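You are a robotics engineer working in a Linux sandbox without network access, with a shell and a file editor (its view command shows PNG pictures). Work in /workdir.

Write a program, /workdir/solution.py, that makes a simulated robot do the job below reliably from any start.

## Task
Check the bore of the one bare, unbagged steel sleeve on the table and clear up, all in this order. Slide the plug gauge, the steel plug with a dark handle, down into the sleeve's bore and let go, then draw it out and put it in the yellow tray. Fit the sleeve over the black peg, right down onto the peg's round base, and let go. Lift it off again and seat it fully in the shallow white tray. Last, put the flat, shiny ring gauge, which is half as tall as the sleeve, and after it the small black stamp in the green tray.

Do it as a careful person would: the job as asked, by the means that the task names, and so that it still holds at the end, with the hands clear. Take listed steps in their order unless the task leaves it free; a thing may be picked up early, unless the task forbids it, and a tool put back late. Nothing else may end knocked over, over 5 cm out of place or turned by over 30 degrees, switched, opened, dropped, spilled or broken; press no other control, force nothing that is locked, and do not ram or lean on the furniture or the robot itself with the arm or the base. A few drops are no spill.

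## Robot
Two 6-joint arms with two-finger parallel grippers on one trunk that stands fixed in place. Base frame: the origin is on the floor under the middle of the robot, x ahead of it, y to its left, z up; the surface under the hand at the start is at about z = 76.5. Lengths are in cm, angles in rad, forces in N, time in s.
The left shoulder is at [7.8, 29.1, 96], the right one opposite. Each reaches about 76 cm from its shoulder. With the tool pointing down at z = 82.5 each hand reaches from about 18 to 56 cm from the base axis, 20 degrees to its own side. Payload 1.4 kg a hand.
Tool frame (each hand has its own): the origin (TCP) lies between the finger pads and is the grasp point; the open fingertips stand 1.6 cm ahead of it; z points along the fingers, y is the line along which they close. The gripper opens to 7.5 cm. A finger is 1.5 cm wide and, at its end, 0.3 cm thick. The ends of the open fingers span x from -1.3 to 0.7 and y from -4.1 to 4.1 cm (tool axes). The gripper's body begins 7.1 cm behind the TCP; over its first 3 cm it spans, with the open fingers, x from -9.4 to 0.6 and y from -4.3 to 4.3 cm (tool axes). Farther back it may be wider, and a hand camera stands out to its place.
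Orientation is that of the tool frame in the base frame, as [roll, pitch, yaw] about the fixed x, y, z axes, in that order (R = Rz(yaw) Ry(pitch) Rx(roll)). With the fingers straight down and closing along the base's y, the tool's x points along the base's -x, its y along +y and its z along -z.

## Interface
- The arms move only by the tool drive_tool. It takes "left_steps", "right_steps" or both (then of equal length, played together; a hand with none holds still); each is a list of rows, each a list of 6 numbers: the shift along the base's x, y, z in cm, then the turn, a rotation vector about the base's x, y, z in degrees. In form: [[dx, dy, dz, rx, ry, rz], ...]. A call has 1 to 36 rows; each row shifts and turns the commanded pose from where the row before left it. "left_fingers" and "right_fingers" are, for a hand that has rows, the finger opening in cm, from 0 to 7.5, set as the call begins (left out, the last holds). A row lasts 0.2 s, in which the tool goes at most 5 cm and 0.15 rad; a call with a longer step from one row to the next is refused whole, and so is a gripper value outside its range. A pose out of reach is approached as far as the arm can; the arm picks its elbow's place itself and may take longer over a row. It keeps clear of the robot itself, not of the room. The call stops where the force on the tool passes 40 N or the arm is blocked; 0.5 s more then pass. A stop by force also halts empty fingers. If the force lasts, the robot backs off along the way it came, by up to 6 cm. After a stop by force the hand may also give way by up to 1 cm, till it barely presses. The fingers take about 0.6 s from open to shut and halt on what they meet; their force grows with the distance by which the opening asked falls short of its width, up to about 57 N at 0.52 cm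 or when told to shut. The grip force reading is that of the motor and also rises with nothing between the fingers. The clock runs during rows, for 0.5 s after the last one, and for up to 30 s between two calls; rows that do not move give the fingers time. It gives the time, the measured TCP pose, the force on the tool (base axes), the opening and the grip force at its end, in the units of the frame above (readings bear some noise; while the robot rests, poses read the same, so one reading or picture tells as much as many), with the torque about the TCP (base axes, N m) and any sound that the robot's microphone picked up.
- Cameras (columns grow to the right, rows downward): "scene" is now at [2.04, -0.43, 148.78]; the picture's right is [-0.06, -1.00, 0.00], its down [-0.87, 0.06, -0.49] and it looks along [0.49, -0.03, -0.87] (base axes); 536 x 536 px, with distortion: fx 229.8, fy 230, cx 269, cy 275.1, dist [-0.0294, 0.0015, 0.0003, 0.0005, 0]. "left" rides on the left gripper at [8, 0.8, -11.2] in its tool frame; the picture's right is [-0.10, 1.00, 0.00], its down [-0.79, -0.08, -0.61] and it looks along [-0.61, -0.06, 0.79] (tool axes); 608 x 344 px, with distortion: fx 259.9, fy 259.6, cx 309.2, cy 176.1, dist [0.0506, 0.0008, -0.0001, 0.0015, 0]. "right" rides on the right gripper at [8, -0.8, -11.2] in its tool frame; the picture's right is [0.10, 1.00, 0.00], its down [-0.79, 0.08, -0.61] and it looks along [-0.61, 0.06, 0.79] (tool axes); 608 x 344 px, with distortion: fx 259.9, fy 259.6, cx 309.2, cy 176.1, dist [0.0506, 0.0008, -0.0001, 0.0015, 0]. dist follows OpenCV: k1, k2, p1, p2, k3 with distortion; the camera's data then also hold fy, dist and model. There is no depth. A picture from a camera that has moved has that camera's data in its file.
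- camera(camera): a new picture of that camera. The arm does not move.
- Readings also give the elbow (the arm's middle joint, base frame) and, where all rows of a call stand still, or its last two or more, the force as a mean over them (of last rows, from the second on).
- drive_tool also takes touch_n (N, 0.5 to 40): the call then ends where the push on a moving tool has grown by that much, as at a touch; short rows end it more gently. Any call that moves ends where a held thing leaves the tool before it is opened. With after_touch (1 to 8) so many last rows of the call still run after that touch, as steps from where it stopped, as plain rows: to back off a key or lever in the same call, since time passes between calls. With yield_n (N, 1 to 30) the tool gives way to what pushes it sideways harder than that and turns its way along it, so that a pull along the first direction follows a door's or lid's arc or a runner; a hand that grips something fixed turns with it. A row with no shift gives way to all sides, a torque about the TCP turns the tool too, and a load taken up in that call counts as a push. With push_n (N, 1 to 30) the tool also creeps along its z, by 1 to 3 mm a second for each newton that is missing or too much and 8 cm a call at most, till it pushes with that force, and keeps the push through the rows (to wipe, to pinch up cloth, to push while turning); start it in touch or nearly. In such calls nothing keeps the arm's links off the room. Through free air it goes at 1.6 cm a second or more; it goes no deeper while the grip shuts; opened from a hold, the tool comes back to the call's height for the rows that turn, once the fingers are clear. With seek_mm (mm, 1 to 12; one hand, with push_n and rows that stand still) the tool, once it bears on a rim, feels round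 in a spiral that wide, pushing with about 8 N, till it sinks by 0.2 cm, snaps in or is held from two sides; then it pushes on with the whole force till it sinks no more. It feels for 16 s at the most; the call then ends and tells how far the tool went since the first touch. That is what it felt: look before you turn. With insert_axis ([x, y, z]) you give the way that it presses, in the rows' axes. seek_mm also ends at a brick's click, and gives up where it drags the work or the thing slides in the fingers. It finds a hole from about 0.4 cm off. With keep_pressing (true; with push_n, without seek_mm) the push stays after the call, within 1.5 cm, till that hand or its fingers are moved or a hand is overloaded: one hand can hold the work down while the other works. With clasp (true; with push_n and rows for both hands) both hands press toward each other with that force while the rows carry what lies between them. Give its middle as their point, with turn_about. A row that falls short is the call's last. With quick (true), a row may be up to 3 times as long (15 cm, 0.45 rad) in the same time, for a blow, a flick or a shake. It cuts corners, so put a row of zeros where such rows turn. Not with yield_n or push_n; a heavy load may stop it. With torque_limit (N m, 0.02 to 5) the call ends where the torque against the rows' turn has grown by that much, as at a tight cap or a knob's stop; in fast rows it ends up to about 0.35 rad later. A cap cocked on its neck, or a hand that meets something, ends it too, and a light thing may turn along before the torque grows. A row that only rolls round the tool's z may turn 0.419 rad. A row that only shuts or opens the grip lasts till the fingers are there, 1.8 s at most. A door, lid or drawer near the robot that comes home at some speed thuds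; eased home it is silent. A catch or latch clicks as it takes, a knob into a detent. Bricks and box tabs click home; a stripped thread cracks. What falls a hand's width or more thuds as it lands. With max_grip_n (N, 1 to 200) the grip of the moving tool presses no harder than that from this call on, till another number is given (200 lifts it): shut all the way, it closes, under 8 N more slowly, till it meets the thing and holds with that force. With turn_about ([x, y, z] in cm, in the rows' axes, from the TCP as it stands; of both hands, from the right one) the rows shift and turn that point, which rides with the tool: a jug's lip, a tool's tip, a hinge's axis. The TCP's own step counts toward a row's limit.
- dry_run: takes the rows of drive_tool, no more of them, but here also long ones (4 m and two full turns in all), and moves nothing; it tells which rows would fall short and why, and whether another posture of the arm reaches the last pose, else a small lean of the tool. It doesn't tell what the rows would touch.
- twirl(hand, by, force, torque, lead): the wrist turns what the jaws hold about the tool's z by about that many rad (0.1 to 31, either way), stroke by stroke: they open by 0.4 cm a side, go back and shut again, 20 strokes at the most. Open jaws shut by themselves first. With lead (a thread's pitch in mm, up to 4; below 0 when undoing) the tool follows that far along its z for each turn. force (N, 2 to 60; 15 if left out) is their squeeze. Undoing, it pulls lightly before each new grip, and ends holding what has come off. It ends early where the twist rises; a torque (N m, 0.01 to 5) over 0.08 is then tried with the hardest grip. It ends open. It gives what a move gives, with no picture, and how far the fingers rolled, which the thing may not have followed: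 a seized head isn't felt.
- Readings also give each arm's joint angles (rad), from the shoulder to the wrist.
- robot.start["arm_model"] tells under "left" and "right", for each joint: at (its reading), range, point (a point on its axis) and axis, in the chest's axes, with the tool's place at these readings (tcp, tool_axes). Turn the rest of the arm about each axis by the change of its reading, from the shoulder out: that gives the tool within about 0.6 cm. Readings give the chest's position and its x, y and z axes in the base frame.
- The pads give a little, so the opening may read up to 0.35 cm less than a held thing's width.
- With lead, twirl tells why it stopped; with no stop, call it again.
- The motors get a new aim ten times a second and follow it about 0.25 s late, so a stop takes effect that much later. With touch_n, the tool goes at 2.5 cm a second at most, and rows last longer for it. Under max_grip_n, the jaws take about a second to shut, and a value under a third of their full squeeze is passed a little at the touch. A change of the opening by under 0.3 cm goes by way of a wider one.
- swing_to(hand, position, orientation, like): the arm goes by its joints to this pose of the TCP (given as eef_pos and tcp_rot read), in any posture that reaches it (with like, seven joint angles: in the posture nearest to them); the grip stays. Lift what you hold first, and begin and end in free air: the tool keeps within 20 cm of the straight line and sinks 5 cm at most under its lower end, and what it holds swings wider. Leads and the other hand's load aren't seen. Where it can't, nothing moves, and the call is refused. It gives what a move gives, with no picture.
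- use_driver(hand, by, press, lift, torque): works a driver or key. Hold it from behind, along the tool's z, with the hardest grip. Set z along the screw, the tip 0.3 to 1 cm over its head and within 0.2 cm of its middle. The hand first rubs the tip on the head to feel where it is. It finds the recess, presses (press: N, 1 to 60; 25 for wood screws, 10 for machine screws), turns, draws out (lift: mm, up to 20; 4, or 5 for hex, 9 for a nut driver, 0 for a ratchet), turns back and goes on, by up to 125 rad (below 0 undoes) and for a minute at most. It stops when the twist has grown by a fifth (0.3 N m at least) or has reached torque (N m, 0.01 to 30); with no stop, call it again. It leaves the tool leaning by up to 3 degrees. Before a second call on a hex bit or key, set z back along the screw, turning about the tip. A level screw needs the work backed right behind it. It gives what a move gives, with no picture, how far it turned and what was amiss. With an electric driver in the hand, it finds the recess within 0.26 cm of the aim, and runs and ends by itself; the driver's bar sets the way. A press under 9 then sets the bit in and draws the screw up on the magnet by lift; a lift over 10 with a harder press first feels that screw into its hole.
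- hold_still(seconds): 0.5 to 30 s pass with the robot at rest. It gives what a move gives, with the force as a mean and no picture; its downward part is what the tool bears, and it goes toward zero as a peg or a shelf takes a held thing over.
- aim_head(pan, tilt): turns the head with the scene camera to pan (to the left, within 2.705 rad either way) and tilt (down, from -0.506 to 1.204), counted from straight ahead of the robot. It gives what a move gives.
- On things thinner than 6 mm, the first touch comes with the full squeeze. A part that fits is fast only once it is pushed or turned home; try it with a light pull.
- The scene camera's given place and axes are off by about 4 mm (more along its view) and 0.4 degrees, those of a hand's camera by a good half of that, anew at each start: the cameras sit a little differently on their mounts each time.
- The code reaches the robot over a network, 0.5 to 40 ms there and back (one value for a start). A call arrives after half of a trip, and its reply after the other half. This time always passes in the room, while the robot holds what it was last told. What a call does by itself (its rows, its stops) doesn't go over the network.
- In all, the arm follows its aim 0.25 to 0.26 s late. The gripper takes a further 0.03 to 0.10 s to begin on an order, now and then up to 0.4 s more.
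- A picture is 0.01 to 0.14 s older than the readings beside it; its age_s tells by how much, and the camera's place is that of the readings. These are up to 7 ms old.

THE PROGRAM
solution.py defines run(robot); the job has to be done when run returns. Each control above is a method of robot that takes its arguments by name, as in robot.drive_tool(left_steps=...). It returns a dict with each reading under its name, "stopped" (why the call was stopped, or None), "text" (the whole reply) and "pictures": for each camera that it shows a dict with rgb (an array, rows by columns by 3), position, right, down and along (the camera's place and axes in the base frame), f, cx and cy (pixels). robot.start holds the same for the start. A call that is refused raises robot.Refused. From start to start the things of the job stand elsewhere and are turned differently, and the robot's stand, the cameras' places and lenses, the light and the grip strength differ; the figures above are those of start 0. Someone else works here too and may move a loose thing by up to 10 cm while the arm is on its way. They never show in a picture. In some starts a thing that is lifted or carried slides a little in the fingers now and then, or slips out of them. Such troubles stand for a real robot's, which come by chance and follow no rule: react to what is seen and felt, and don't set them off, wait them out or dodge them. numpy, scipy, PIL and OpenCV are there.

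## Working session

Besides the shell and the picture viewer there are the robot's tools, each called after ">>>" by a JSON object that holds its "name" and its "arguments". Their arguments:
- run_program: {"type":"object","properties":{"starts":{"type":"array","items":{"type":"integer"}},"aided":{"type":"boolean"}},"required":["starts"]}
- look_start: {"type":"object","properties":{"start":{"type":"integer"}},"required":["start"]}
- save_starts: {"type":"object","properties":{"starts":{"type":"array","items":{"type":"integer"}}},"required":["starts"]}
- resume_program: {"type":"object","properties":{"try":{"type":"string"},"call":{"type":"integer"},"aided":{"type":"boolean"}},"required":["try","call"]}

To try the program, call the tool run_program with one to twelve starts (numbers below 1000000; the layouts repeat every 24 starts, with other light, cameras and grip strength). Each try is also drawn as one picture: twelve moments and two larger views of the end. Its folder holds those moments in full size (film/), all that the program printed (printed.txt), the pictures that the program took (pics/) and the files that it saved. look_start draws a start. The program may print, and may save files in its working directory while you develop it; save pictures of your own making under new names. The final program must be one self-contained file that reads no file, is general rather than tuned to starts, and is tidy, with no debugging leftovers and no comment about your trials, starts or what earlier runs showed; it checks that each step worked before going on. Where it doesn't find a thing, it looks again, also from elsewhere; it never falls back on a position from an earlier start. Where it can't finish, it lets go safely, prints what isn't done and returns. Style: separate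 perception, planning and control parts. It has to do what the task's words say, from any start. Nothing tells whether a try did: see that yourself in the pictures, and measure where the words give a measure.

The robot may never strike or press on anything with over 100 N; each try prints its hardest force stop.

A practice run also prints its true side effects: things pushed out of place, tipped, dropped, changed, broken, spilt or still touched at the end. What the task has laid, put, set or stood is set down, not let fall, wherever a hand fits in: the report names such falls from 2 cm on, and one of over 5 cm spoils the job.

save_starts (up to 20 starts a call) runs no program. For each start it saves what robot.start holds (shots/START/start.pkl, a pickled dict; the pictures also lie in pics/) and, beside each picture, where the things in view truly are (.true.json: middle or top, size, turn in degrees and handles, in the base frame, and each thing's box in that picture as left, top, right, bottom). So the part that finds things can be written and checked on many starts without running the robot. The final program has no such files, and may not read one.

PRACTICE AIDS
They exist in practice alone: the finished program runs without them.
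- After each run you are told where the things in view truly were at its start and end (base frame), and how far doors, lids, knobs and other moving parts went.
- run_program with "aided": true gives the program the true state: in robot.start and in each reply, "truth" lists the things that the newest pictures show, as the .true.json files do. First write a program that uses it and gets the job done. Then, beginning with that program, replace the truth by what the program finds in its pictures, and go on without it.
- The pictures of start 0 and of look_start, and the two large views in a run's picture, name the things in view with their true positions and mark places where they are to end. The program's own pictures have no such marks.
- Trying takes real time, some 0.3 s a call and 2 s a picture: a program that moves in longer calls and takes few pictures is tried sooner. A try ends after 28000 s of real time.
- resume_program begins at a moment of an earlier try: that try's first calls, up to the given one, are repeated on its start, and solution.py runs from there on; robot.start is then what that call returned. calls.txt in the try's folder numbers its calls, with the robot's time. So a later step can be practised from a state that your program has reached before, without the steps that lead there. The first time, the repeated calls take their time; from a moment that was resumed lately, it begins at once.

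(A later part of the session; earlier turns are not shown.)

```bash
cd /workdir; cat src/d_plan.py src/e_control.py
```

```text
# ======================================================================================
# Planning
# ======================================================================================

GRIP_HEIGHT = {"plug": 6.4, "sleeve": 2.3, "ring": 1.95, "stamp": 4.6}
WEIGHT = {"plug": 4.2, "sleeve": 4.2, "ring": 3.1, "stamp": 0.5}
PITCHES = np.arange(-15, 56, 5) * DEG
HEADINGS = np.arange(-180, 180, 7.5) * DEG
BERTH = 2.7
CRUISE = 4.5


@dataclass
class Goal:
    """Where a thing is to stand: at one of some spots in a host's axes, or with no host on the table.

    For a close fit, entry is the height over the seat at which the parts begin to meet.
    """
    host: str
    spots: np.ndarray
    seat: float = 0.0
    entry: float = None

    @property
    def depth(self):
        return SHAPES[self.host].height - self.seat if self.host else 1.0


def fit_for(name, entry):
    host, seat = FITS[name]
    return Goal(host, np.zeros((1, 2)), seat, entry)


def spots_in(tray, along):
    return Goal(tray, np.outer(along, [1, 0]), SHAPES[tray].floor)


def spots_between(places):
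    """Spots on the lines between places on the table, which therefore lie on it too."""
    shares = np.array([0, 0.3, 0.5])[:, None, None, None]
    spots = ((1 - shares) * places[:, None] + shares * places[None]).reshape(-1, 2)
    return Goal(None, spots[np.unique(np.round(spots / 5), axis=0, return_index=True)[1]])


def is_at(world, name, goal):
    """Whether a thing stands upright on or in its goal."""
    place = inverse(world.place(goal.host)) @ world.place(name)
    room = 0.3 if goal.entry else SHAPES[goal.host].half - SHAPES[name].half[1]
    return (not world.things[name].missing and (np.abs(place[:2, 3]) < room).all()
            and abs(place[2, 3] - goal.seat) < 0.4 and lean_of(place) < 5 * DEG)


@dataclass
class Pick:
    """A grasp: the tool's pose in the thing's axes, and the width between the fingers."""
    hand: str
    grip: np.ndarray
    width: float

    @property
    def opening(self):
        return min(self.width + 3.0, OPEN)


def hand_axes(heading, pitch):
    """Fingers down, leaning by pitch toward the heading, and closing across it."""
    return spin(UP, heading) @ spin(np.array([0, -1.0, 0]), pitch) @ np.diag([-1.0, 1, -1])


def hand_points(opening):
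    """Points on the hand in tool axes, and the extra berth that each one needs."""
    points, berths = [], []
    for solid, place in hand_solids(np.eye(4), opening):
        bulky = solid in (PALM, LENS)
        own = np.r_[solid.corners, solid.points[::1 if bulky else 4]]
        points.append(apply(place, own))
        berths.append(np.full(len(own), 0.5 * bulky))
    return np.concatenate(points), np.concatenate(berths)


def gaps(world, points, ignore):
    """How far points are from the robot's base plate and from the things not ignored."""
    out = PLATE.gap(points)
    for name, thing in world.things.items():
        if name not in ignore and thing.host not in HANDS:
            out = np.minimum(out, SHAPES[name].gap(apply(inverse(world.place(name)), points)))
    return out


def penalty(value, least, enough):
    """Nothing where there is enough, 1 at the least, and endless below that."""
    return np.where(value < least, np.inf, np.clip((enough - value) / (enough - least), 0, 1) ** 2)


def posture_costs(world, hand, name, stations, opening):
    """How awkward each series of tool poses is; stations has the shape (series, poses, 4, 4)."""
    joints, spare = world.joints_for(hand, stations)
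    costs = (penalty(world.chains[hand].room(joints).min(1), 0.04, 0.2) + 1.5 * penalty(spare.min(1), 0.4, 4.0)
             + 0.6 * (joints[:, 0, 4] - np.pi / 2) ** 2 + 0.1 * joints[:, 0, 5] ** 2)
    able = np.isfinite(costs)
    points, berths = hand_points(opening)
    points = apply(stations[able], points)
    free = np.minimum(gaps(world, points, [name]), points[..., 2] - TABLE + 2 * (berths == 0)) - berths
    costs[able] += 2 * penalty(free.min((1, 2), initial=np.inf), 0.15, 2.0)
    return costs


def approach_of(grasp):
    """From where the hand looks at a thing that it is about to grasp, and where it lines up."""
    return raised(grasp @ pose([0, 0, -7.0]), 2.0), raised(grasp, 3.3)


def arrival_of(goal, tool):
    """Where the hand hovers over the host of what it carries."""
    return raised(tool, goal.depth + BERTH)


def grips_of(name, pitch):
    """The ways to grip an upright thing with the fingers leaning by pitch."""
    shape = SHAPES[name]
    turns = HEADINGS if shape.round else np.arange(4) * np.pi / 2
    axes = hand_axes(turns, pitch)
    part = shape.parts[-1].max(0)
    widths = 2 * np.where(np.abs(np.cos(turns)) > 0.5, part[1], part[0])
    return pose(GRIP_HEIGHT[name] * UP + 0.3 * axes[:, :, 0], axes), widths


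def pinched(held):
    """A thing's pose in tool axes once the pads have centred it and laid it flat between them."""
    axis = held[:3, 2]
    flat = turn(np.cross(axis, unit(axis * [1, 0, 1]))) @ held[:3, :3]
    return pose(held[:3, 3] * [1, 0, 1], flat)


def seat_costs(world, hand, name, grip, goal, seats, opening):
    """How awkward it is to set a gripped thing down at each of some poses in its host's axes."""
    places, shape = world.place(goal.host) @ seats, SHAPES[name]
    tools = places @ grip
    stations = np.stack([tools, arrival_of(goal, tools), *approach_of(tools)], 1)
    costs = posture_costs(world, hand, name, stations, opening)
    if not goal.entry:
        hull = apply(places, shape.hull)
        costs += penalty(gaps(world, hull, [name]).min(1), 0.3, 1.6)
        costs += penalty(gaps(world, hull, [name, goal.host]).min(1), 0.3, 1.3 * shape.height)
    return costs


def best_seat(world, hand, name, grip, goal, opening):
    """The cheapest pose of a gripped thing in its host's axes, with its cost."""
    seats = np.concatenate([pose([*spot, goal.seat], spin(UP, HEADINGS)) for spot in goal.spots])
    costs = seat_costs(world, hand, name, grip, goal, seats, opening)
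    if goal.host is None:
        costs += 0.03 * apart(seats, world.place(name))
    return seats[costs.argmin()], costs.min()


def plan_pick(world, name, goal, hands=HANDS):
    """The hand and grasp that serve best both where a thing stands and where it is to go."""
    place, choices = world.place(name), []
    for hand in hands:
        for pitch in PITCHES:
            grips, widths = grips_of(name, pitch)
            for width in np.unique(widths):
                pick = Pick(hand, None, width)
                grasps = place @ grips[widths == width]
                look, above = approach_of(grasps)
                stations = np.stack([grasps, above, look, raised(grasps, 6.0)], 1)
                costs = posture_costs(world, hand, name, stations, pick.opening)
                if np.isfinite(costs.min()):
                    pick.grip = grips[widths == width][costs.argmin()]
                    cost = costs.min() + best_seat(world, hand, name, pick.grip, goal, pick.opening)[1]
                    choices.append((cost + 2 * (pitch - 10 * DEG) ** 2 + 0.05 * width, pick))
    cost, pick = min(choices, key=lambda choice: choice[0], default=(np.inf, None))
    if not np.isfinite(cost):
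        raise Trouble(f"no hand can take the {name} to the {goal.host}")
    return pick


def plan_route(world, hand, goal):
    """Joint readings for a way to a tool pose: up, across as low as is safe, and down."""
    chain, load = world.chains[hand], world.load(hand)
    points, berths = hand_points(world.opening[hand])
    ends = np.stack([world.tool(hand), goal])
    if load:
        hull = apply(inverse(ends[0]) @ world.place(load), SHAPES[load].hull)
        points, berths = np.r_[points, hull], np.r_[berths, np.zeros(len(hull))]
    for margin in (BERTH - 0.3, 1.2):
        for level in np.arange(ends[:, 2, 3].min(), 108, 0.7):
            tops = chain.within(world.joints_for(hand, raised(ends, np.maximum(level - ends[:, 2, 3], 0)))[0])
            swept = apply(world.tool(hand, joints=np.linspace(*tops, 40)), points)
            if (gaps(world, swept, []) - berths).min() > margin and swept[..., 2].min() > TABLE + CRUISE:
                return tops
    raise Trouble("there is no free way for the hand")


def standby(world, hand, swing):
    """A high pose over the bench, swung outward by so much from straight ahead."""
    heading = swing if hand == "left" else -swing
    place = world.chains[hand].foot[:2] + 24 * np.array([np.cos(heading), np.sin(heading)])
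    return pose([*place, 103], hand_axes(heading, 17 * DEG))


# ======================================================================================
# Control
# ======================================================================================

STIFFNESS = np.array([80, 80, 80, 10, 10, 10]) * 100.0
FRICTION = np.array([2.0, 11.0, 7.5, 4.2, 4.5, 3.2]) * 1e-3
SCATTER, CREEP = 2.5e-3, 1.5e-3
BLOCKED = spread_of(1.5, 0.045)


class Stopped(Trouble):
    """A move ended before its time."""


class Arm:
    """Moves one hand.

    Its soft joints trail their aim by a bias, by their friction and by the weight that the hand
    bears. These are estimated as it goes, and the aim leads the joints by as much.
    """

    def __init__(self, robot, world, hand):
        self.robot, self.world, self.hand, self.chain = robot, world, hand, world.chains[hand]
        self.aim, self.lag = world.joints(hand), Estimate()
        self.lag.fade("bias", np.full(6, SCATTER))
        self.lag.set("friction", FRICTION, 0.35 * FRICTION)
        self.bear(0.0)

    @property
    def tool(self):
        return self.world.tool(self.hand)

    @property
    def opening(self):
        return self.world.opening[self.hand]

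    @property
    def load(self):
        return self.world.load(self.hand)

    @property
    def release_width(self):
        return min(self.opening + 3.0, OPEN)

    def held(self):
        """The pose of the load in tool axes; without one, that of the tool."""
        return inverse(self.tool) @ self.world.place(self.load) if self.load else np.eye(4)

    def bear(self, weight):
        """From the next move on carry so many newtons; below zero, press down with them."""
        self.lag.set("weight", [weight], np.array([0.15 * abs(weight)]))

    def lag_terms(self, joints, sense):
        """The matrix that turns bias, friction and weight into each joint's lag."""
        probes = joints + Estimate.STEP * np.eye(7, 6, -1)
        heights = (self.world.tool(self.hand, joints=probes) @ self.held() @ pose(1.5 * UP))[:, 2, 3]
        return np.c_[np.eye(6), np.diag(sense), (heights[1:] - heights[0]) / Estimate.STEP / STIFFNESS]

    def aim_for(self, joints, sense):
        return joints + self.lag_terms(joints, sense) @ self.lag.mean

    def learn(self, before, sense):
        """Refine the lag from where a free move has come to rest."""
        after = self.world.joints(self.hand)
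        travel = min(np.abs(after - before).sum(), 1.0)
        self.lag.loosen("bias", np.full(6, 0.3e-3 + 1.5e-3 * np.sqrt(travel)))
        self.lag.loosen("friction", 0.2 * FRICTION * np.sqrt(travel))
        rub = self.aim - self.aim_for(after, np.zeros(6))
        slid = (sense != 0) & (np.abs(after - before) > CREEP)
        telling = slid | (np.abs(rub) > self.lag.mean[self.lag.slots["friction"]])
        terms = self.lag_terms(after, np.where(slid, sense, np.sign(rub)))
        miss = self.aim - after - terms @ self.lag.mean
        if (np.abs(twist_between(*self.chain.tool_at(np.array([after, after + telling * miss])))) > BLOCKED).any():
            note("blocked", 1e3 * miss)
            self.send(self.aim_for(after, np.zeros(6))[None])
            raise Stopped("the hand has met something")
        weight = telling / (SCATTER ** 2 + (0.2 * miss) ** 2)
        self.lag.mean, self.lag.cov = self.lag.updated(self.lag.mean, terms, miss, weight)

    def drive(self, rows, **options):
        for first in range(0, len(rows), 36):
            reply = self.robot.drive_tool(**{f"{self.hand}_steps": rows[first:first + 36].tolist()}, **options)
            self.world.read(reply)
            if reply["stopped"]:
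                self.aim = self.world.joints(self.hand)
            elif "out of reach" in reply["text"]:
                self.aim = self.aim_for(self.world.joints(self.hand), np.zeros(6))
            load = self.load
            if load and (self.opening < 1.0 or "left the tool" in (reply["stopped"] or "")):
                self.world.lose(load)
                self.bear(0.0)
                raise Stopped(f"the {load} has slipped out of the fingers")
            if reply["stopped"] or "out of reach" in reply["text"]:
                raise Stopped(reply["stopped"] or "a pose was out of reach")

    def send(self, aims):
        tools = self.chain.tool_at(np.r_[self.aim[None], aims])
        rows = twist_between(tools[:-1], tools[1:]) / [1, 1, 1, DEG, DEG, DEG]
        split = int(np.ceil(max(np.linalg.norm(rows[:, :3], axis=1).max() / 4.8,
                                np.linalg.norm(rows[:, 3:], axis=1).max() / 8.3, 1)))
        self.aim = aims[-1]
        self.drive(np.r_[np.repeat(rows / split, split, axis=0), np.zeros((1, 6))])

    def run(self, path, pace, touching=False):
        """Lead the joints' readings through a path, at a pace in cm a row, easing in and out."""
        before = self.world.joints(self.hand)
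        path = np.r_[before[None], path]
        steps = twist_between(self.chain.tool_at(path[:-1]), self.chain.tool_at(path[1:]))
        spans = np.maximum(np.linalg.norm(steps[:, :3], axis=1) / pace, np.linalg.norm(steps[:, 3:], axis=1) / 0.09)
        marks = np.r_[0, np.cumsum(spans + 1e-6)]
        count = int(np.ceil(marks[-1])) + 2 * (marks[-1] > 3)
        speeds = np.minimum(np.minimum(np.arange(1, count + 1), np.arange(count, 0, -1)), 3)
        times = marks[-1] * np.cumsum(speeds) / speeds.sum()
        aims, last, sense = [], before, np.zeros(6)
        for joints in np.stack([np.interp(times, marks, column) for column in path.T], 1):
            moving = np.abs(joints - last) > CREEP
            sense, last = np.where(moving, np.sign(joints - last), sense), np.where(moving, joints, last)
            aims.append(self.aim_for(joints, sense))
        self.send(np.array(aims))
        if not touching:
            self.learn(before, sense)

    def glide(self, goal, pace, touching=False):
        """Go straight to a true tool pose."""
        line = nudged(self.tool, np.linspace(0, 1, 9)[1:, None] * twist_between(self.tool, goal))
        joints, spare = self.world.joints_for(self.hand, line)
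        if spare.min() < 0 or self.chain.room(joints[-1]) < 0:
            raise Trouble("a pose is out of reach")
        self.run(joints, pace, touching)

    def nearest(self, goal):
        """A tool pose as near to a goal as the joints allow."""
        joints = self.world.joints_for(self.hand, goal)[0]
        return self.world.tool(self.hand, joints=self.chain.within(joints))

    def miss(self, goal):
        """How far the fingers, or the foot of what they hold, are from where a goal puts them."""
        shift = (goal @ self.held() - self.tool @ self.held())[:3, 3]
        return max(np.linalg.norm(shift * [1, 1, 0.6]), 8 * np.linalg.norm(twist_between(self.tool, goal)[3:]))

    def reach(self, goal, pace, tolerance):
        """Go straight to a pose and correct until the readings agree with it."""
        for _ in range(4):
            if self.miss(goal) < tolerance:
                break
            self.glide(goal, pace)

    def travel(self, goal):
        """Go to a pose over whatever is in the way."""
        start, end = plan_route(self.world, self.hand, goal)
        self.reach(self.world.tool(self.hand, joints=start), 2.0, 0.5)
        self.run(np.linspace(self.world.joints(self.hand), end, 20)[1:], 2.2 if self.load else 3.5)
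        self.reach(goal, 1.5, 0.6)

    def press(self, force):
        """Stay where the hand is and press straight down with so many newtons."""
        self.bear(-force)
        self.send(np.linspace(self.aim, self.aim_for(self.world.joints(self.hand), np.zeros(6)), 4)[1:])

    def wiggle(self, middle, sway, rise=0.0):
        """Rock and twist the load about its own axis round a tool pose, rising meanwhile."""
        phase = np.linspace(0, 1, 25)[1:]
        size = sway * np.minimum(1, 4 * np.minimum(phase, 1 - phase))[:, None]
        swings = size * np.c_[np.cos(4 * np.pi * phase), np.sin(4 * np.pi * phase), 3 * np.sin(6 * np.pi * phase)]
        pivot = self.held() @ pose(UP)
        tools = nudged(middle @ pivot, np.c_[np.outer(rise * phase, UP), swings]) @ inverse(pivot)
        joints = self.world.joints_for(self.hand, tools)[0]
        senses = np.clip(np.diff(np.r_[self.world.joints(self.hand)[None], joints], axis=0) / (2 * CREEP), -1, 1)
        self.send(np.array([self.aim_for(*row) for row in zip(joints, senses)]))

    def draw(self, rise):
        """Pull the load straight up out of a close fit, rocking it where it sticks."""
        start = self.tool
        self.bear(WEIGHT[self.load])
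        for height in np.linspace(0, rise, int(np.ceil(rise / 1.6)) + 1)[1:]:
            self.glide(raised(start, height), 0.4, touching=True)
            for sway in (0.7, 1.5, 2.5, None):
                risen = self.tool[2, 3] - start[2, 3]
                note("draw", height, risen)
                if risen > height - 0.65:
                    break
                if sway is None:
                    raise Stopped(f"the {self.load} sticks")
                self.wiggle(raised(start, risen), sway * DEG, height - risen)

    def withdraw(self):
        """Open the hand and, if it is low, back off to where it has a view of what is under it."""
        if self.opening < OPEN - 0.3:
            self.fingers(self.release_width)
        if self.tool[2, 3] < TABLE + 11:
            look, above = approach_of(self.tool)
            self.reach(self.nearest(above), 0.8, 0.5)
            self.reach(self.nearest(look), 1.5, 1.0)

    def fingers(self, opening):
        self.drive(np.zeros((2, 6)), **{f"{self.hand}_fingers": float(opening)})
```

```bash
cd /workdir; cat src/f_job.py src/z_dev.py; cat dev/sm.sh dev/build.sh dev/ed.py; ls dev runs | head -150
```

```text
# ======================================================================================
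# The job
# ======================================================================================

ALONG = np.arange(-4.5, 4.6, 1.5)
STEPS = [
    ("slide the plug gauge into the sleeve", "plug", fit_for("plug", entry=2.2)),
    ("put the plug gauge in the yellow tray", "plug", spots_in("yellow tray", ALONG)),
    ("fit the sleeve over the peg", "sleeve", fit_for("sleeve", entry=4.6)),
    ("seat the sleeve in the white tray", "sleeve", spots_in("white tray", ALONG[1:-1])),
    ("put the ring gauge in the green tray", "ring", spots_in("green tray", [-4, -3.2, 3.2, 4])),
    ("put the stamp in the green tray", "stamp", spots_in("green tray", ALONG)),
]
SWINGS = np.array([65, 110, 0, -25, 30]) * DEG
ATTEMPTS = 8


class Job:
    def __init__(self, robot):
        self.robot, self.world = robot, World(robot.start)
        self.arms = {hand: Arm(robot, self.world, hand) for hand in HANDS}
        self.aside, self.done = None, 0

    # Looking.

    def look(self, source):
        return self.world.observe(source, self.robot.camera(camera=source)["pictures"][source])

    def lacking(self, names):
        return [name for name in names if name not in self.world.things or self.world.things[name].missing]

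    def park(self, hand, swing=SWINGS[0]):
        arm, goal = self.arms[hand], standby(self.world, hand, swing)
        if not arm.load and arm.miss(goal) > 3:
            arm.travel(goal)

    def survey(self, wanted):
        """Find things with the scene camera, failing that with the arms elsewhere, and then with their cameras."""
        for sources in (["scene"], HANDS):
            for swing in SWINGS:
                for hand in HANDS:
                    self.park(hand, swing)
                for source in sources:
                    view, _ = self.look(source)
                    for name in dict.fromkeys([*wanted, *(SHAPES if source == "scene" else ())]):
                        if self.lacking([name]):
                            self.world.search(view, name)
                    if not self.lacking(wanted):
                        return

    def find(self, names):
        """Know where things are; if one is nowhere, it may have been taken for another."""
        if self.lacking(names):
            self.survey(names)
        if self.lacking(names):
            for name, thing in self.world.things.items():
                thing.missing |= name in WEIGHT and thing.host is None
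            self.survey(names)
        if self.lacking(names):
            self.world.doubted.clear()
            raise Trouble(f"cannot find the {' and the '.join(self.lacking(names))}")

    def sight(self, arm, name):
        """Make sure with the hand's camera where a thing is; look round for it if it is not there."""
        world, before = self.world, self.world.place(name)
        view, seen = self.look(arm.hand)
        if name not in seen:
            if world.things[name].missing and world.things[name].host is None:
                world.doubted.append((name, before))
            afar, seen = self.look("scene")
            if name not in seen and not (world.search(afar, name, near=before) or world.search(view, name, near=before)):
                raise Lost(f"the {name} is not where it was")
        if apart(before, world.place(name)) > 2.0:
            raise Trouble(f"the {name} has been moved")

    def glance(self, arm, name):
        """Refine the estimate from close by; a thing must not have gone meanwhile."""
        self.look(arm.hand)
        if name and self.world.things[name].missing:
            raise Trouble(f"the {name} has been moved")

    # Picking up.

    def approach(self, name, goal):
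        """Bring the best hand to where it has a good view of a thing."""
        pick = plan_pick(self.world, name, goal)
        arm = self.arms[pick.hand]
        for hand in HANDS:
            if hand != pick.hand:
                self.park(hand)
        arm.travel(approach_of(self.world.place(name) @ pick.grip)[0])
        self.sight(arm, name)
        return arm

    def grasp(self, arm, name, goal):
        world = self.world
        pick = plan_pick(world, name, goal, [arm.hand])
        tolerance = 0.12 if pick.opening - pick.width < 2 else 0.2
        if abs(arm.opening - pick.opening) > 0.3:
            arm.fingers(pick.opening)
        if arm.miss(approach_of(world.place(name) @ pick.grip)[0]) > 2.5:
            arm.travel(approach_of(world.place(name) @ pick.grip)[0])
            self.sight(arm, name)
        for _ in range(3):
            arm.reach(approach_of(world.place(name) @ pick.grip)[1], 1.5, tolerance)
            self.glance(arm, name)
            if arm.miss(approach_of(world.place(name) @ pick.grip)[1]) < 2 * tolerance:
                break
        arm.reach(world.place(name) @ pick.grip, 0.7, tolerance)
        self.glance(arm, name)
        arm.reach(world.place(name) @ pick.grip, 0.7, 1.5 * tolerance)
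        held = pinched(inverse(arm.tool) @ world.place(name))
        arm.fingers(0.0)
        if abs(arm.opening - pick.width) > 0.45:
            raise Trouble(f"the fingers did not close on the {name}")
        world.put(name, arm.tool @ held, 0.08, arm.hand)

    def lift(self, arm, host):
        """Lift what the hand has grasped clear of its host, and see that the host stays."""
        start, name = arm.tool, arm.load
        arm.bear(WEIGHT[name])
        if host and not SHAPES[host].floor:
            arm.draw(SHAPES[host].height - 1.0)
        else:
            arm.glide(raised(start, 1.2), 0.4)
        arm.glide(raised(start, 5.7), 0.7)
        note("lift", twist_between(start, arm.tool), arm.lag.mean[-1:])
        self.look(arm.hand)

    # Setting down.

    def tool_for(self, arm, goal, seat, height=0.0):
        """The tool pose that holds the load so high over a seat."""
        return raised(self.world.place(goal.host) @ seat @ inverse(arm.held()), height)

    def height(self, arm, goal):
        return (inverse(self.world.place(goal.host)) @ self.world.place(arm.load))[2, 3] - goal.seat

    def carry(self, arm, goal):
        """Bring the load over its goal; returns the seat that was chosen there."""
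        world, name = self.world, arm.load
        for _ in range(3):
            seat, cost = best_seat(world, arm.hand, name, inverse(arm.held()), goal, arm.release_width)
            if not np.isfinite(cost):
                raise Lost(f"the {name} cannot be set down as it is held")
            arm.travel(arrival_of(goal, self.tool_for(arm, goal, seat)))
            if goal.host:
                self.sight(arm, goal.host)
            else:
                self.look(arm.hand)
            if seat_costs(world, arm.hand, name, inverse(arm.held()), goal, seat[None], arm.release_width)[0] < cost + 1:
                break
        return seat

    def align(self, arm, goal, seat, height, tolerance):
        for _ in range(3):
            arm.reach(self.tool_for(arm, goal, seat, height), 0.6, tolerance)
            self.glance(arm, goal.host)
            if arm.miss(self.tool_for(arm, goal, seat, height)) < 1.6 * tolerance:
                break

    def lower(self, arm, goal, seat):
        """Lower the load onto a floor."""
        self.align(arm, goal, seat, goal.depth + 0.8, 0.25)
        self.align(arm, goal, seat, 1.0, 0.25)
        for _ in range(3):
            arm.glide(self.tool_for(arm, goal, seat, -0.25), 0.3, touching=True)
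            note("down", self.height(arm, goal), twist_between(arm.tool, self.tool_for(arm, goal, seat)))
            if self.height(arm, goal) < 0.35:
                break
            self.look(arm.hand)

    def enter(self, arm, goal, seat):
        """Start the load into a close fit: on the rim it is rocked, then lifted and lined up anew."""
        if goal.depth > goal.entry + 0.5:
            self.align(arm, goal, seat, goal.depth + 0.7, 0.15)
        for attempt in range(6):
            aside = -0.2 * (attempt > 0) * spin(UP, 2.4 * (attempt - 1)) @ unit(-arm.tool[:3, 0] * [1, 1, 0])
            aimed = nudged(seat, np.r_[aside @ self.world.place(goal.host)[:3, :3], 0, 0, 0])
            arm.bear(WEIGHT[arm.load])
            self.align(arm, goal, aimed, goal.entry + 0.55, 0.12)
            arm.glide(self.tool_for(arm, goal, aimed, goal.entry - 0.9), 0.25, touching=True)
            note("enter", self.height(arm, goal), twist_between(arm.tool, self.tool_for(arm, goal, seat)))
            if self.height(arm, goal) > goal.entry - 0.4:
                arm.bear(0.0)
                arm.wiggle(self.tool_for(arm, goal, aimed, self.height(arm, goal)), 2.5 * DEG, -0.2)
                note("rock", self.height(arm, goal), twist_between(arm.tool, self.tool_for(arm, goal, seat)))
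            if self.height(arm, goal) < goal.entry - 0.4:
                return
        raise Trouble(f"the {arm.load} does not go into the fit")

    def fit(self, arm, goal, seat):
        """Slide the load home, rocking it where it sticks. Its host is loose and follows it."""
        self.enter(arm, goal, seat)
        for sway in (0.0, 1.0, 1.0, 1.5, 1.5, 2.2, 3.0):
            height = self.height(arm, goal)
            if sway:
                arm.bear(-2.0 * sway)
                arm.wiggle(self.tool_for(arm, goal, seat, height), sway * DEG, -min(height, 0.6))
            else:
                self.world.centre(goal.host, arm.load)
                arm.glide(self.tool_for(arm, goal, seat, -0.2), 0.3, touching=True)
            note("wiggle", self.height(arm, goal), twist_between(arm.tool, self.tool_for(arm, goal, seat)))
            self.world.centre(goal.host, arm.load)
            if self.height(arm, goal) < 0.3:
                break
            self.look(arm.hand)

    def let_go(self, arm, resting, host):
        """Open the hand on a thing that rests on its host, and back away."""
        arm.press(0.0)
        self.world.put(arm.load, resting, 0.2, host)
        arm.withdraw()

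    def set_down(self, arm, goal):
        world, name = self.world, arm.load
        seat = self.carry(arm, goal)
        (self.fit if goal.entry else self.lower)(arm, goal, seat)
        arm.press(3.0)
        self.look(arm.hand)
        note("seated", self.height(arm, goal))
        if self.height(arm, goal) > 0.4:
            raise Trouble(f"the {name} does not go right down")
        resting = world.place(goal.host) @ seat if goal.entry else uprighted(world.place(name))
        self.let_go(arm, raised(resting, TABLE + goal.seat - resting[2, 3]), goal.host)
        if goal.entry:
            world.put(name, resting, 0.03, goal.host)
            world.estimate.loosen(goal.host, world.play(goal.host, 0.25))
        self.sight(arm, name)

    # Steps and troubles.

    def holder(self):
        return next((arm for arm in self.arms.values() if arm.load), None)

    def transfer(self, name, goal):
        if not self.holder():
            self.find([goal.host, name])
            arm, host = self.approach(name, goal), self.world.things[name].host
            self.grasp(arm, name, goal)
            self.lift(arm, host)
        self.set_down(self.holder(), goal)
        if not is_at(self.world, name, goal):
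            raise Trouble(f"the {name} has not stayed in its place")

    def recover(self, name, regrasp):
        """Get the hands into free air, and learn what has become of a thing."""
        for arm in self.arms.values():
            if arm.load:
                if self.world.place(arm.load)[2, 3] < TABLE + 6:
                    arm.draw(TABLE + 6.5 - self.world.place(arm.load)[2, 3])
                self.look(arm.hand)
                if regrasp:
                    self.set_down(arm, self.aside)
            elif arm.tool[2, 3] < TABLE + 20:
                arm.withdraw()
                view, _ = self.look(arm.hand)
                if name in self.world.things and self.lacking([name]):
                    self.world.search(view, name, near=self.world.place(name))

    def attempt(self, words, name, goal):
        """Do one step, trying again after troubles; returns whether it is done."""
        trouble = None
        for count in range(ATTEMPTS):
            try:
                if trouble:
                    self.recover(name, regrasp=isinstance(trouble, Lost) or count % 3 == 0)
                self.transfer(name, goal)
                return True
            except Trouble as error:
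                trouble = error
                print(f"Trying to {words}: {trouble}.")
        return False

    def holds(self, name, goal):
        """Whether a thing is still where it was put, seen from afar or else from close by."""
        if name not in self.look("scene")[1]:
            try:
                self.find([goal.host, name])
                self.approach(name, goal)
            except Trouble:
                return False
        return is_at(self.world, name, goal)

    def work(self):
        """Do the steps in order, and do them again from the first one whose result has not held."""
        self.survey(SHAPES)
        self.aside = spots_between(np.array([self.world.place(name)[:2, 3] for name in self.world.things]))
        for _ in range(3):
            while self.done < len(STEPS):
                if not self.attempt(*STEPS[self.done]):
                    return
                self.done += 1
            for hand in HANDS:
                self.park(hand)
            self.done = next((k for k, (_, name, goal) in enumerate(STEPS)
                              if not goal.entry and not self.holds(name, goal)), len(STEPS))
            if self.done == len(STEPS):
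                return

    def put_away(self, arm):
        """Set down what a hand still holds: on a free spot, or else straight below."""
        try:
            self.recover(arm.load, regrasp=True)
        except (Trouble, self.robot.Refused):
            if arm.load:
                with suppress(Trouble):
                    arm.glide(arm.nearest(raised(arm.tool, TABLE - self.world.place(arm.load)[2, 3])), 0.3, touching=True)
                self.let_go(arm, self.world.place(arm.load), None)

    def run(self):
        try:
            self.work()
        except (Trouble, self.robot.Refused) as trouble:
            print(f"Cannot go on: {trouble}.")
        for hand, arm in self.arms.items():
            with suppress(Trouble, self.robot.Refused):
                if arm.load:
                    self.put_away(arm)
                if arm.tool[2, 3] < TABLE + 11:
                    arm.withdraw()
                self.park(hand)
        for words, _, _ in STEPS[self.done:]:
            print(f"Not done: {words}.")


def run(robot):
    Job(robot).run()


# ---- development hooks (not part of the final program) ----
import pickle as _pk, time as _time, os as _os, copy as _copy, traceback as _tb
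np.set_printoptions(suppress=True, linewidth=220, precision=2)
_LOG = []
_NAMES = {'bare steel sleeve': 'sleeve', 'plug gauge': 'plug', 'black bore gauge peg': 'peg', '30 mm ring gauge': 'ring', 'pre-inked inspection stamp': 'stamp', 'yellow sample tray': 'yellow tray', 'green bore-ok tray': 'green tray', 'white to-measure tray': 'white tray'}
_S = {'n': 0, 'truth': {}, 'calls': 0, 'f': None}
def note(*a):
    if _S['f']:
        _S['f'].write('[%d] ' % _S['calls'] + ' '.join('%.2f' % x if isinstance(x, float) else str(x) for x in a) + '\n'); _S['f'].flush()
class _Robot:
    def __init__(s, r): s._r = r; s.start = r.start; s.Refused = r.Refused
    def __getattr__(s, name):
        f = getattr(s._r, name)
        def g(**k):
            o = f(**k); _S['calls'] += 1
            if 'truth' in o and name == 'camera': _S['truth'] = {_NAMES[t['name']]: t for t in o['truth'] if t['name'] in _NAMES and 'centre' in t}
            if name != 'camera':
                _LOG.append((_S['calls'], name, k, {a: b for a, b in o.items() if a not in ('pictures', 'truth')}))
                extra = [l for l in o['text'].split('\n') if not l.startswith(('clock', 'left_', 'right_', 'chest', 'head pan', 'left joints allow', 'right joints allow'))]
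                if o.get('stopped') or extra: note('  !', name, o.get('stopped'), extra)
                for h in HANDS:
                    if h + '_fingers' in k: note('  fingers', h, k[h + '_fingers'], '->', o[h + '_opening'], o[h + '_gripper_force'], 't', o['clock'])
            return o
        return g
def _hook():
    ob = World.observe
    def observe(w, source, picture):
        _S['n'] += 1; _os.makedirs('looks', exist_ok=True)
        p = dict(picture); p['rgb'] = cv2.imencode('.png', picture['rgb'])[1]
        _pk.dump((dict(vars(w), things={k: vars(t) for k, t in w.things.items()}, estimate=vars(w.estimate), chains={k: vars(c) for k, c in w.chains.items()}), source, p, _S['truth']), open('looks/%03d.pkl' % _S['n'], 'wb'))
        before = w.tool(source) if source in HANDS else None
        v, seen = ob(w, source, picture); txt = []
        for n in w.things:
            sc, sh = w.score(v, n, None)
            if sh > .25:
                e = ''
                if n in _S['truth'] and n in ('plug', 'sleeve', 'ring', 'stamp', 'peg'):
                    t = _S['truth'][n]; c = apply(w.place(n), np.array([[0, 0, {'plug': 5.5, 'sleeve': 1.75, 'ring': .9, 'stamp': 3.4, 'peg': 2.9}[n]]]))[0]
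                    e = '[%.1f %.1f %.1f' % tuple(c - t['centre']) + (' t%s/%.0f]' % (t['tilt'], lean_of(w.place(n)) / DEG) if t['tilt'] or w.things[n].host in HANDS else ']')
                txt.append('%s%s %.2f/%.1f%s' % (n[:3], '' if n in seen else '?', sc, sh, e))
        tw = twist_between(before, w.tool(source)) if before is not None else np.zeros(6)
        note('look', _S['n'], source, 'd%.2f/%.1f' % (np.linalg.norm(tw[:3]), np.linalg.norm(tw[3:]) / DEG), ' '.join(txt), ('SLIP' if w.slip[0] >= 1.15 * w.slip[1] + .05 else 'slip') + ' %.2f/%.2f' % w.slip if getattr(w, 'slip', None) else ''); w.slip = None
        if getattr(w, 'relock', None): note('RELOCK %.2f/%.2f' % w.relock); w.relock = None
        return v, seen
    World.observe = observe
    se = World.search
    def search(w, view, name, near=None):
        r = se(w, view, name, near); note('search', name, near is not None, r, [(round(float(f[0]), 2), f[1][:3, 3].round(1).tolist()) for f in sorted(getattr(w, 'finds', []), key=lambda f: -f[0])[:2]]); w.finds = []; return r
    World.search = search
    re_ = Arm.reach
    def reach(a, goal, pace, tol):
        c = _S['calls']; m0 = a.miss(goal); re_(a, goal, pace, tol)
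        if _S['calls'] > c and tol < .3: note('  reach %.2f->%.2f (tol %.2f) in %d' % (m0, a.miss(goal), tol, _S['calls'] - c))
    Arm.reach = reach
    pp = plan_pick
    def pp2(world, name, goal, hands=HANDS):
        p = pp(world, name, goal, hands); T = world.place(name) @ p.grip
        note('plan', name, goal.host, p.hand, 'pitch %.0f' % (180 - lean_of(T) / DEG), 'heading %.0f' % (np.arctan2(-T[0, 1], T[1, 1]) / DEG), 'w', float(p.width)); return p
    globals()['plan_pick'] = pp2
_run = run
def run(robot):
    _S['f'] = open('dev.txt', 'w'); _hook(); t0 = _time.time()
    pr = print
    globals()['print'] = lambda *a: (pr(*a), note('PRINT', *a))
    try: _run(_Robot(robot))
    except Exception: note(_tb.format_exc()); pr(_tb.format_exc()[-600:])
    finally:
        note('end', _time.time() - t0, _time.process_time()); _pk.dump(_LOG, open('moves.pkl', 'wb'))
#!/bin/bash
cd /workdir; for r in runs/$1_*; do echo "== $r"; grep -E "PRINT|SLIP|RELOCK|blocked|  !|wiggle|enter|rock|seated|Trace|Error|end |search .* True (True|False)|search .* False False" $r/dev.txt | sed -E 's/^(\[[0-9]+\]) look ([0-9]+) .* (...\?? [^ ]+\[[^]]*t[0-9]+\/[0-9]+\]).* SLIP/\1 look \2 \3 SLIP/' | cut -c1-150 | awk '{ if ($2=="enter"||$2=="wiggle"||$2=="seated"||$2=="rock") printf "%s %s; ", substr($2,1,1),$3; else print "\n" $0}' | grep -v '^$' | head -${2:-24}; done
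#!/bin/bash
cd /workdir; cat src/[a-z]_*.py > dev/sol.py; [ "$1" = s ] && cp dev/sol.py solution.py; true
def sub(f,a,b):
    f='/workdir/src/'+{'A':'a_base','B':'b_view','C':'c_world','D':'d_plan','E':'e_control','F':'f_job','Z':'z_dev'}[f]+'.py'
    s=open(f).read(); assert s.count(a)==1,(f,s.count(a),a); open(f,'w').write(s.replace(a,b))
def between(f,a,z,b):
    f='/workdir/src/'+{'A':'a_base','B':'b_view','C':'c_world','D':'d_plan','E':'e_control','F':'f_job','Z':'z_dev'}[f]+'.py'
    s=open(f).read(); assert s.count(a)==1,(f,s.count(a),a); i=s.index(a); j=s.index(z,i+1) if z else len(s); open(f,'w').write(s[:i]+b+s[j:])
dev:
__pycache__
build.sh
c1.py
cal1.py
cal2.py
cal3.py
cal4.py
crop.py
dims.pkl
dv.py
ed.py
fg.py
fg2.py
fr.py
k1.py
k2.py
kin0.py
lay.py
lk.py
mm.py
mont.py
mont2.py
mv.py
ov.py
poses.pkl
res.py
rp.py
sc1.py
sc1_0.pkl
sc1_12.pkl
sc2.py
sc3.py
sc4.py
sc5.py
sc5_0.pkl
sc5_1.pkl
sc6.py
sm.sh
sol.py
st1.pkl
st1.py
st2.py
st3.py
t1.py
t2.py
t3.py
t4.py
t5.py
t6.py
t7.py
tr.py
x1.py
xl.py
zm.py

runs:
003_start0
004_start0
004_start13
004_start4
007_start0
007_start5
008_start0
008_start5
009_start0
009_start1
009_start2
009_start3
009_start4
009_start6
010_start1
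010_start11
010_start4
010_start7
010_start8
010_start9
011_start10
011_start12
011_start7
011_start8
012_start11
012_start14
012_start15
012_start17
012_start18
012_start22
012_start8
012_start9
```

```bash
cd /workdir; cut -c1-230 runs/012_start22/dev.txt | head -120
```

```text
[3] look 1 scene d0.00/0.0  
[3] search peg False True [(0.51, [42.0, 30.5, 76.5]), (0.23, [39.3, 28.9, 76.5])]
[3] search yellow tray False True [(0.59, [55.9, 20.4, 76.5]), (0.56, [56.2, 20.9, 76.5])]
[3] search green tray False True [(0.49, [26.8, 53.3, 76.5]), (0.44, [26.3, 53.6, 76.5])]
[3] search white tray False True [(0.66, [49.1, 39.7, 76.5]), (0.66, [49.1, 39.7, 76.5])]
[3] search stamp False False [(0.37, [54.6, 2.1, 76.5]), (0.31, [47.8, 55.7, 76.5])]
[3] search ring False False [(0.22, [48.6, 56.6, 76.5]), (0.2, [71.0, 49.9, 76.5])]
[3] search sleeve False True [(0.4, [49.4, 58.2, 76.5]), (0.36, [34.6, 20.1, 76.5])]
[3] search plug False True [(0.43, [52.5, 2.2, 76.5]), (0.28, [50.8, 2.2, 76.5])]
[6] look 2 scene d0.00/0.0 peg 0.52/1.0 yel 0.59/1.0 gre 0.59/0.5 whi 0.65/1.0 sle 0.37/1.0[15.7 38.9 0.1] plu 0.42/1.0[0.8 0.3 -0.0] 
[6] search stamp False False [(0.29, [26.7, 44.0, 76.5]), (0.24, [62.4, -26.6, 76.5])]
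[6] search ring False True [(0.45, [4.2, 54.8, 76.5]), (0.19, [71.4, 50.2, 76.5])]
[9] look 3 scene d0.00/0.0 peg 0.51/1.0[0.7 0.5 -0.0] yel 0.58/1.0 gre 0.45/0.4 whi 0.58/0.6 plu 0.41/1.0[0.8 0.3 -0.0] 
[9] search stamp False False [(0.28, [26.7, 43.8, 76.5]), (0.22, [59.8, -25.5, 76.5])]
[12] look 4 scene d0.00/0.0 peg 0.63/0.4[0.7 0.5 -0.0] yel 0.59/0.5 whi 0.39/0.3 plu 0.42/1.0[0.8 0.2 -0.0] 
[12] search stamp False False [(0.26, [-11.5, -1.2, 76.5]), (0.13, [26.4, 43.6, 76.5])]
[15] look 5 scene d0.00/0.0 peg 0.51/1.0[0.6 0.5 -0.0] yel 0.58/1.0 gre 0.54/0.6 whi 0.67/1.0 sle 0.38/0.4[15.6 39.0 0.1] plu 0.42/1.0[0.7 0.2 -0.0] 
[15] search stamp False False [(0.25, [25.3, 42.0, 76.5]), (0.23, [59.3, -25.3, 76.5])]
[18] look 6 left d0.66/3.5 gre 0.67/0.7 whi 0.74/0.6 sle? 0.16/1.0[15.6 38.9 0.1] 
[18] search stamp False False [(0.25, [53.0, 44.4, 76.5]), (0.24, [55.6, 41.9, 76.5])]
[18] search sleeve False True [(0.51, [32.7, 69.7, 76.5]), (0.37, [61.0, 44.9, 76.5])]
[19] look 7 right d0.06/0.1  
[19] search stamp False False [(0.28, [56.7, -48.1, 76.5]), (0.25, [50.5, -47.4, 76.5])]
[22] look 8 left d1.22/0.9 sle 0.60/0.4[-1.3 49.8 0.0] rin 0.80/0.4[0.1 0.5 0.0] 
[22] search stamp False False [(0.25, [-10.2, 51.8, 76.5]), (0.22, [29.0, 67.0, 76.5])]
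[23] look 9 right d0.13/0.2  
[23] search stamp False False [(0.21, [-5.0, -70.7, 76.5]), (0.18, [25.8, -69.5, 76.5])]
[26] look 10 left d0.68/1.3 peg 0.44/1.0[0.5 0.4 -0.0] yel 0.58/0.9 whi 0.64/1.0 plu 0.42/1.0[0.6 0.2 -0.0] 
[26] search stamp False False [(0.26, [47.3, 58.6, 76.5]), (0.23, [47.5, 56.8, 76.5])]
[27] look 11 right d0.64/5.7 yel 0.50/0.6 plu 0.47/1.0[0.6 0.2 -0.0] 
[27] search stamp False False [(0.28, [35.5, -3.9, 76.5]), (0.27, [31.8, -0.3, 76.5])]
[30] look 12 left d0.12/0.4 peg 0.39/0.8[0.5 0.4 -0.0] yel 0.53/0.8 whi 0.66/0.6 plu 0.40/1.0[0.5 0.2 -0.0] 
[30] search stamp False False [(0.24, [38.2, 6.9, 76.5]), (0.23, [43.1, 2.1, 76.5])]
[31] look 13 right d0.40/0.6 peg 0.51/1.0[0.4 0.4 0.0] yel 0.47/0.5 gre 0.48/0.4 whi 0.63/0.5 plu 0.41/1.0[0.6 0.2 -0.0] 
[31] search stamp False False [(0.32, [32.1, 15.6, 76.5]), (0.32, [57.5, -34.6, 76.5])]
[34] look 14 left d0.14/0.7 peg 0.43/1.0[0.5 0.4 -0.0] yel 0.61/1.0 gre 0.69/0.6 whi 0.69/1.0 sle 0.50/1.0[-1.3 49.8 0.1] 
[34] search stamp False False [(0.23, [47.2, 59.0, 76.5]), (0.19, [47.3, 56.6, 76.5])]
[35] look 15 right d0.05/0.3  
[35] search stamp False False [(0.29, [52.6, -41.4, 76.5]), (0.26, [54.4, -41.5, 76.5])]
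[35] plan plug sleeve left pitch 25 heading -30 w 2.10
[38] look 16 left d0.19/0.7 yel 0.61/0.4 plu 0.51/1.0[0.5 0.2 -0.0] 
[38] plan plug sleeve left pitch 25 heading -30 w 2.10
[39]   fingers left 5.10 -> 5.10 0.10 t 130.10
[40]   reach 4.38->0.20 (tol 0.20) in 1
[41] look 17 left d0.23/0.2 yel 0.54/0.3 plu 0.50/1.0[0.5 0.3 -0.0] 
[42]   reach 2.00->0.19 (tol 0.20) in 1
[43] look 18 left d0.02/0.1 yel 0.48/0.3 plu 0.53/1.0[0.5 0.3 -0.0] 
[44]   fingers left 0.00 -> 2.13 54.90 t 135.90
[46] lift [0.04 0.03 5.23 0.   0.   0.  ] [4.09]
[47] look 19 left d0.12/0.4 yel 0.59/0.3 plu 0.28/0.7[0.6 0.3 0.1 t0/0] slip 0.29/0.28
[50] look 20 left d0.85/0.6 sle 0.45/0.6[-1.4 49.8 0.1] plu 0.49/0.7[0.6 0.5 -0.3 t1/1] slip 0.50/0.50
[53]   reach 0.76->0.14 (tol 0.15) in 3
[54] look 21 left d0.12/0.3 sle 0.52/0.6[-1.4 49.8 0.1] plu 0.49/0.7[0.5 0.7 -0.3 t1/0] slip 0.50/0.50
[58]   reach 0.72->0.50 (tol 0.12) in 4
[59] look 22 left d0.10/0.3 sle 0.52/0.6[-1.4 49.8 0.1] plu 0.47/0.7[0.5 0.6 -0.4 t1/1] slip 0.48/0.48
[63]   reach 0.44->0.40 (tol 0.12) in 4
[64] look 23 left d0.07/0.2 sle 0.51/0.6[-1.4 49.8 0.1] plu 0.47/0.7[0.5 0.6 -0.4 t1/1] slip 0.48/0.48
[68]   reach 0.43->0.47 (tol 0.12) in 4
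[69] look 24 left d0.06/0.1 sle 0.51/0.6[-1.3 49.8 0.1] plu 0.49/0.7[0.6 0.6 -0.5 t0/0] slip 0.49/0.49
[70] enter 3.23 [-0.67 -1.23 -3.2  -0.05  0.04 -0.  ]
[71] rock 3.31 [-0.38 -0.57 -3.31 -0.02  0.02  0.  ]
[75]   reach 1.13->1.05 (tol 0.12) in 4
[76] look 25 left d0.30/0.2 sle 0.52/0.6[-1.3 49.9 0.1] plu 0.47/0.7[0.4 0.3 -0.6 t1/1] slip 0.50/0.47
[80]   reach 0.64->0.63 (tol 0.12) in 4
[81] look 26 left d0.12/0.1 sle 0.53/0.6[-1.3 49.9 0.1] plu 0.51/0.7[0.3 0.2 -0.5 t1/0] slip 0.52/0.52
[85]   reach 0.51->0.48 (tol 0.12) in 4
[86] look 27 left d0.17/0.1 sle 0.52/0.6[-1.3 50.0 0.1] plu 0.52/0.7[0.2 0.2 -0.5 t0/0] slip 0.52/0.52
[87] enter 3.21 [-0.59 -0.84 -3.19 -0.06  0.04 -0.  ]
[88] rock 3.31 [-0.23 -0.02 -3.3  -0.02  0.02  0.01]
[92]   reach 0.38->0.45 (tol 0.12) in 4
[93] look 28 left d0.15/0.3 sle 0.53/0.6[-1.4 50.0 0.1] plu 0.51/0.7[0.3 0.2 -0.4 t1/0] slip 0.53/0.51
[97]   reach 0.46->0.59 (tol 0.12) in 4
[98] look 29 left d0.19/0.2 sle 0.52/0.6[-1.4 50.1 0.1] plu 0.49/0.7[0.2 0.1 -0.5 t0/1] slip 0.50/0.50
[102]   reach 0.46->0.52 (tol 0.12) in 4
[103] look 30 left d0.10/0.1 sle 0.48/0.6[-1.4 50.1 0.1] plu 0.50/0.7[0.2 0.0 -0.5 t0/0] slip 0.50/0.50
[104] enter 3.21 [-0.88 -1.   -3.19 -0.05  0.04 -0.  ]
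[105] rock 3.27 [-0.62 -0.43 -3.26 -0.02  0.02  0.01]
[109]   reach 1.04->0.98 (tol 0.12) in 4
[110] look 31 left d0.08/0.0 sle? 0.06/0.6[-1.4 50.1 0.1] plu 0.46/0.7[0.2 0.1 -0.5 t0/1] slip 0.47/0.47
[110] RELOCK 0.20/0.31
[114]   reach 0.98->0.93 (tol 0.12) in 4
[115] look 32 left d0.38/0.2 sle 0.51/0.6[-1.5 50.2 0.1] plu 0.45/0.7[0.2 -0.2 -0.5 t0/1] slip 0.48/0.47
[119]   reach 0.98->0.96 (tol 0.12) in 4
[120] look 33 left d0.12/0.1 sle 0.49/0.6[-1.6 50.3 0.1] plu 0.44/0.7[0.3 -0.2 -0.5 t1/1] slip 0.47/0.46
[121] enter 3.23 [-0.71 -1.24 -3.2  -0.06  0.05  0.  ]
[122] rock 3.33 [ 0.16 -0.78 -3.32 -0.02  0.01  0.  ]
[126]   reach 1.15->1.04 (tol 0.12) in 4
[127] look 34 left d0.41/0.2 sle 0.50/0.6[-1.7 50.4 0.1] plu 0.46/0.7[0.8 -0.7 -0.4 t0/1] slip 0.49/0.48
[131]   reach 0.74->0.82 (tol 0.12) in 4
[132] look 35 left d0.18/0.2 sle 0.52/0.6[-1.8 50.5 0.1] plu 0.48/0.7[0.7 -0.8 -0.3 t1/1] slip 0.50/0.49
[136]   reach 0.75->0.73 (tol 0.12) in 4
[137] look 36 left d0.10/0.1 sle 0.53/0.6[-1.8 50.5 0.1] plu 0.48/0.7[0.7 -0.8 -0.3 t0/1] slip 0.49/0.49
[138] enter 3.34 [-0.81 -1.15 -3.31 -0.06  0.04 -0.  ]
[139] rock 3.40 [-0.3  -0.21 -3.4  -0.02  0.    0.  ]
[143]   reach 0.48->0.70 (tol 0.12) in 4
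[144] look 37 left d0.79/0.8 sle 0.53/0.6[-1.7 50.7 0.1] plu 0.47/0.7[0.7 -1.4 -0.3 t0/1] slip 0.50/0.49
[144] RELOCK 0.56/0.14
[148]   reach 0.78->1.10 (tol 0.12) in 4
[149] look 38 left d0.75/0.4 sle 0.53/0.6[-1.5 51.1 0.1] plu 0.48/0.7[0.7 -2.0 -0.3 t0/1] slip 0.50/0.50
[149] RELOCK 0.57/0.18
[153]   reach 0.78->1.13 (tol 0.12) in 4
[154] look 39 left d0.51/0.4 sle 0.55/0.6[-1.4 51.4 0.1] plu 0.49/0.7[0.7 -2.5 -0.3 t1/2] slip 0.51/0.50
[154] RELOCK 0.58/0.18
[155] enter 3.48 [-1.1  -1.6  -3.44 -0.07  0.05  0.  ]
[156] rock 3.46 [-0.11 -0.83 -3.46 -0.02  0.   -0.  ]
[156] PRINT Trying to slide the plug gauge into the sleeve: the plug does not go into the fit.
[157] draw 1.51 0.42
[158] draw 1.51 0.36
[159] draw 1.51 0.26
[160] draw 1.51 0.22
[160] PRINT Trying to slide the plug gauge into the sleeve: the plug sticks.
[161] draw 1.40 0.26
[162] draw 1.40 0.14
[163] draw 1.40 0.08
[164] draw 1.40 0.07
[164] PRINT Trying to slide the plug gauge into the sleeve: the plug sticks.
[165] draw 1.37 0.22
[166] draw 1.37 0.10
[167] draw 1.37 0.01
[168] draw 1.37 -0.00
```

```bash
cd /workdir; cat dev/lk.py dev/zm.py dev/rp.py; ls runs/012_start22; ls runs/012_start22/film; ls view
```

```text
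from dv import *
def load(run,i):
    W,src,p,tr=pickle.load(open(f'/workdir/runs/{run}/looks/%03d.pkl'%i,'rb'));p['rgb']=cv2.imdecode(p['rgb'],1)
    def mk(C,d): o=C.__new__(C);o.__dict__.update(d);return o
    W['things']={k:Thing(**t) for k,t in W['things'].items()};W['estimate']=mk(Estimate,W['estimate']);W['chains']={k:mk(Chain,c) for k,c in W['chains'].items()}
    return mk(World,W),src,p,tr
if __name__=='__main__':
    run=sys.argv[1];K=float(sys.argv[2]);cols=int(sys.argv[3]);ims=[]
    for i in sys.argv[4:]:
        raw=i.endswith('r');i=int(i.rstrip('r'));w,src,p,tr=load(run,i);v,seen=w.observe(src,p);im=draw(v,[],K) if raw else overlay(w,v,seen,K)
        if src!='scene': im=im[:int(230*K),int(100*K):int(510*K)][::-1,::-1].copy()
        cv2.putText(im,str(i),(4,18),0,.6,(255,0,255),2);ims.append(im)
    grid(ims,cols,'/workdir/view/a.png')
from lk import *
# zm.py K name run:i ...
K=int(sys.argv[1]);n=sys.argv[2].replace('_',' ');ims=[]
for a in sys.argv[3:]:
    run,i=a.split(':');w,src,p,tr=load(run,int(i));v,seen=w.observe(src,p)
    print(a,{m:np.round(w.score(v,m,None),2).tolist() for m in w.things if w.score(v,m,None)[1]>.2},seen)
    q=v.project(apply(w.place(n),SHAPES[n].hull));lo=q.min(0).astype(int)-12;hi=q.max(0).astype(int)+12
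    for im in (overlay(w,v,seen,K),draw(v,[],K)):
        im=cv2.copyMakeBorder(im,400,400,400,400,0)[400+K*max(lo[1],-9):400+K*hi[1],400+K*lo[0]:400+K*hi[0]]
        ims.append(im[::-1,::-1].copy() if src!='scene' else im)
grid(ims,2,'/workdir/view/a.png')
from lk import *
def replay(run,first,last,w=None):
    for i in range(first,last+1):
        w2,src,p,tr=load(run,i)
        if w is None: w=w2
        else: w.reading,w.opening=w2.reading,w2.opening
        v,seen=w.observe(src,p)
        yield i,w,v,seen,tr,w2
def refresh(w): pass
if __name__=='__main__':
  for run,a,b in (('010_start8',15,22),('011_start12',6,8),('011_start10',6,8),('011_start7',6,8),('010_start1',6,8)):
    for i,w,v,seen,tr,w2 in replay(run,a,b):
        if not w.load(v.source): continue
        T=w.tool(v.source);h=unit(-T[:3,0]*[1,1,0]);F=np.array([h,np.cross(UP,h),UP])
        rel=F@(w.place('plug')[:3,3]-w.place('sleeve')[:3,3])
        held=(inverse(T)@w.place('plug'))[:3,3]; old=(inverse(w2.tool(v.source))@w2.place('plug'))[:3,3]
        print(run,i,rel,'held',held,'old prior',old,'lean %.1f'%(lean_of(w.place('plug'))/DEG),np.round(w.score(v,'plug',None),2),np.round(w.slip,2))
calls.txt
dev.txt
film
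film.png
looks
moves.pkl
pics
printed.txt
solution.py
00_0s.png
01_26s.png
02_49s.png
03_63s.png
04_94s.png
05_125s.png
06_156s.png
07_199s.png
08_248s.png
09_295s.png
10_370s.png
11_453s.png
004_start0.png
004_start13.png
004_start4.png
a.png
b.png
h.png
m0.png
m1.png
m2.png
m3.png
```

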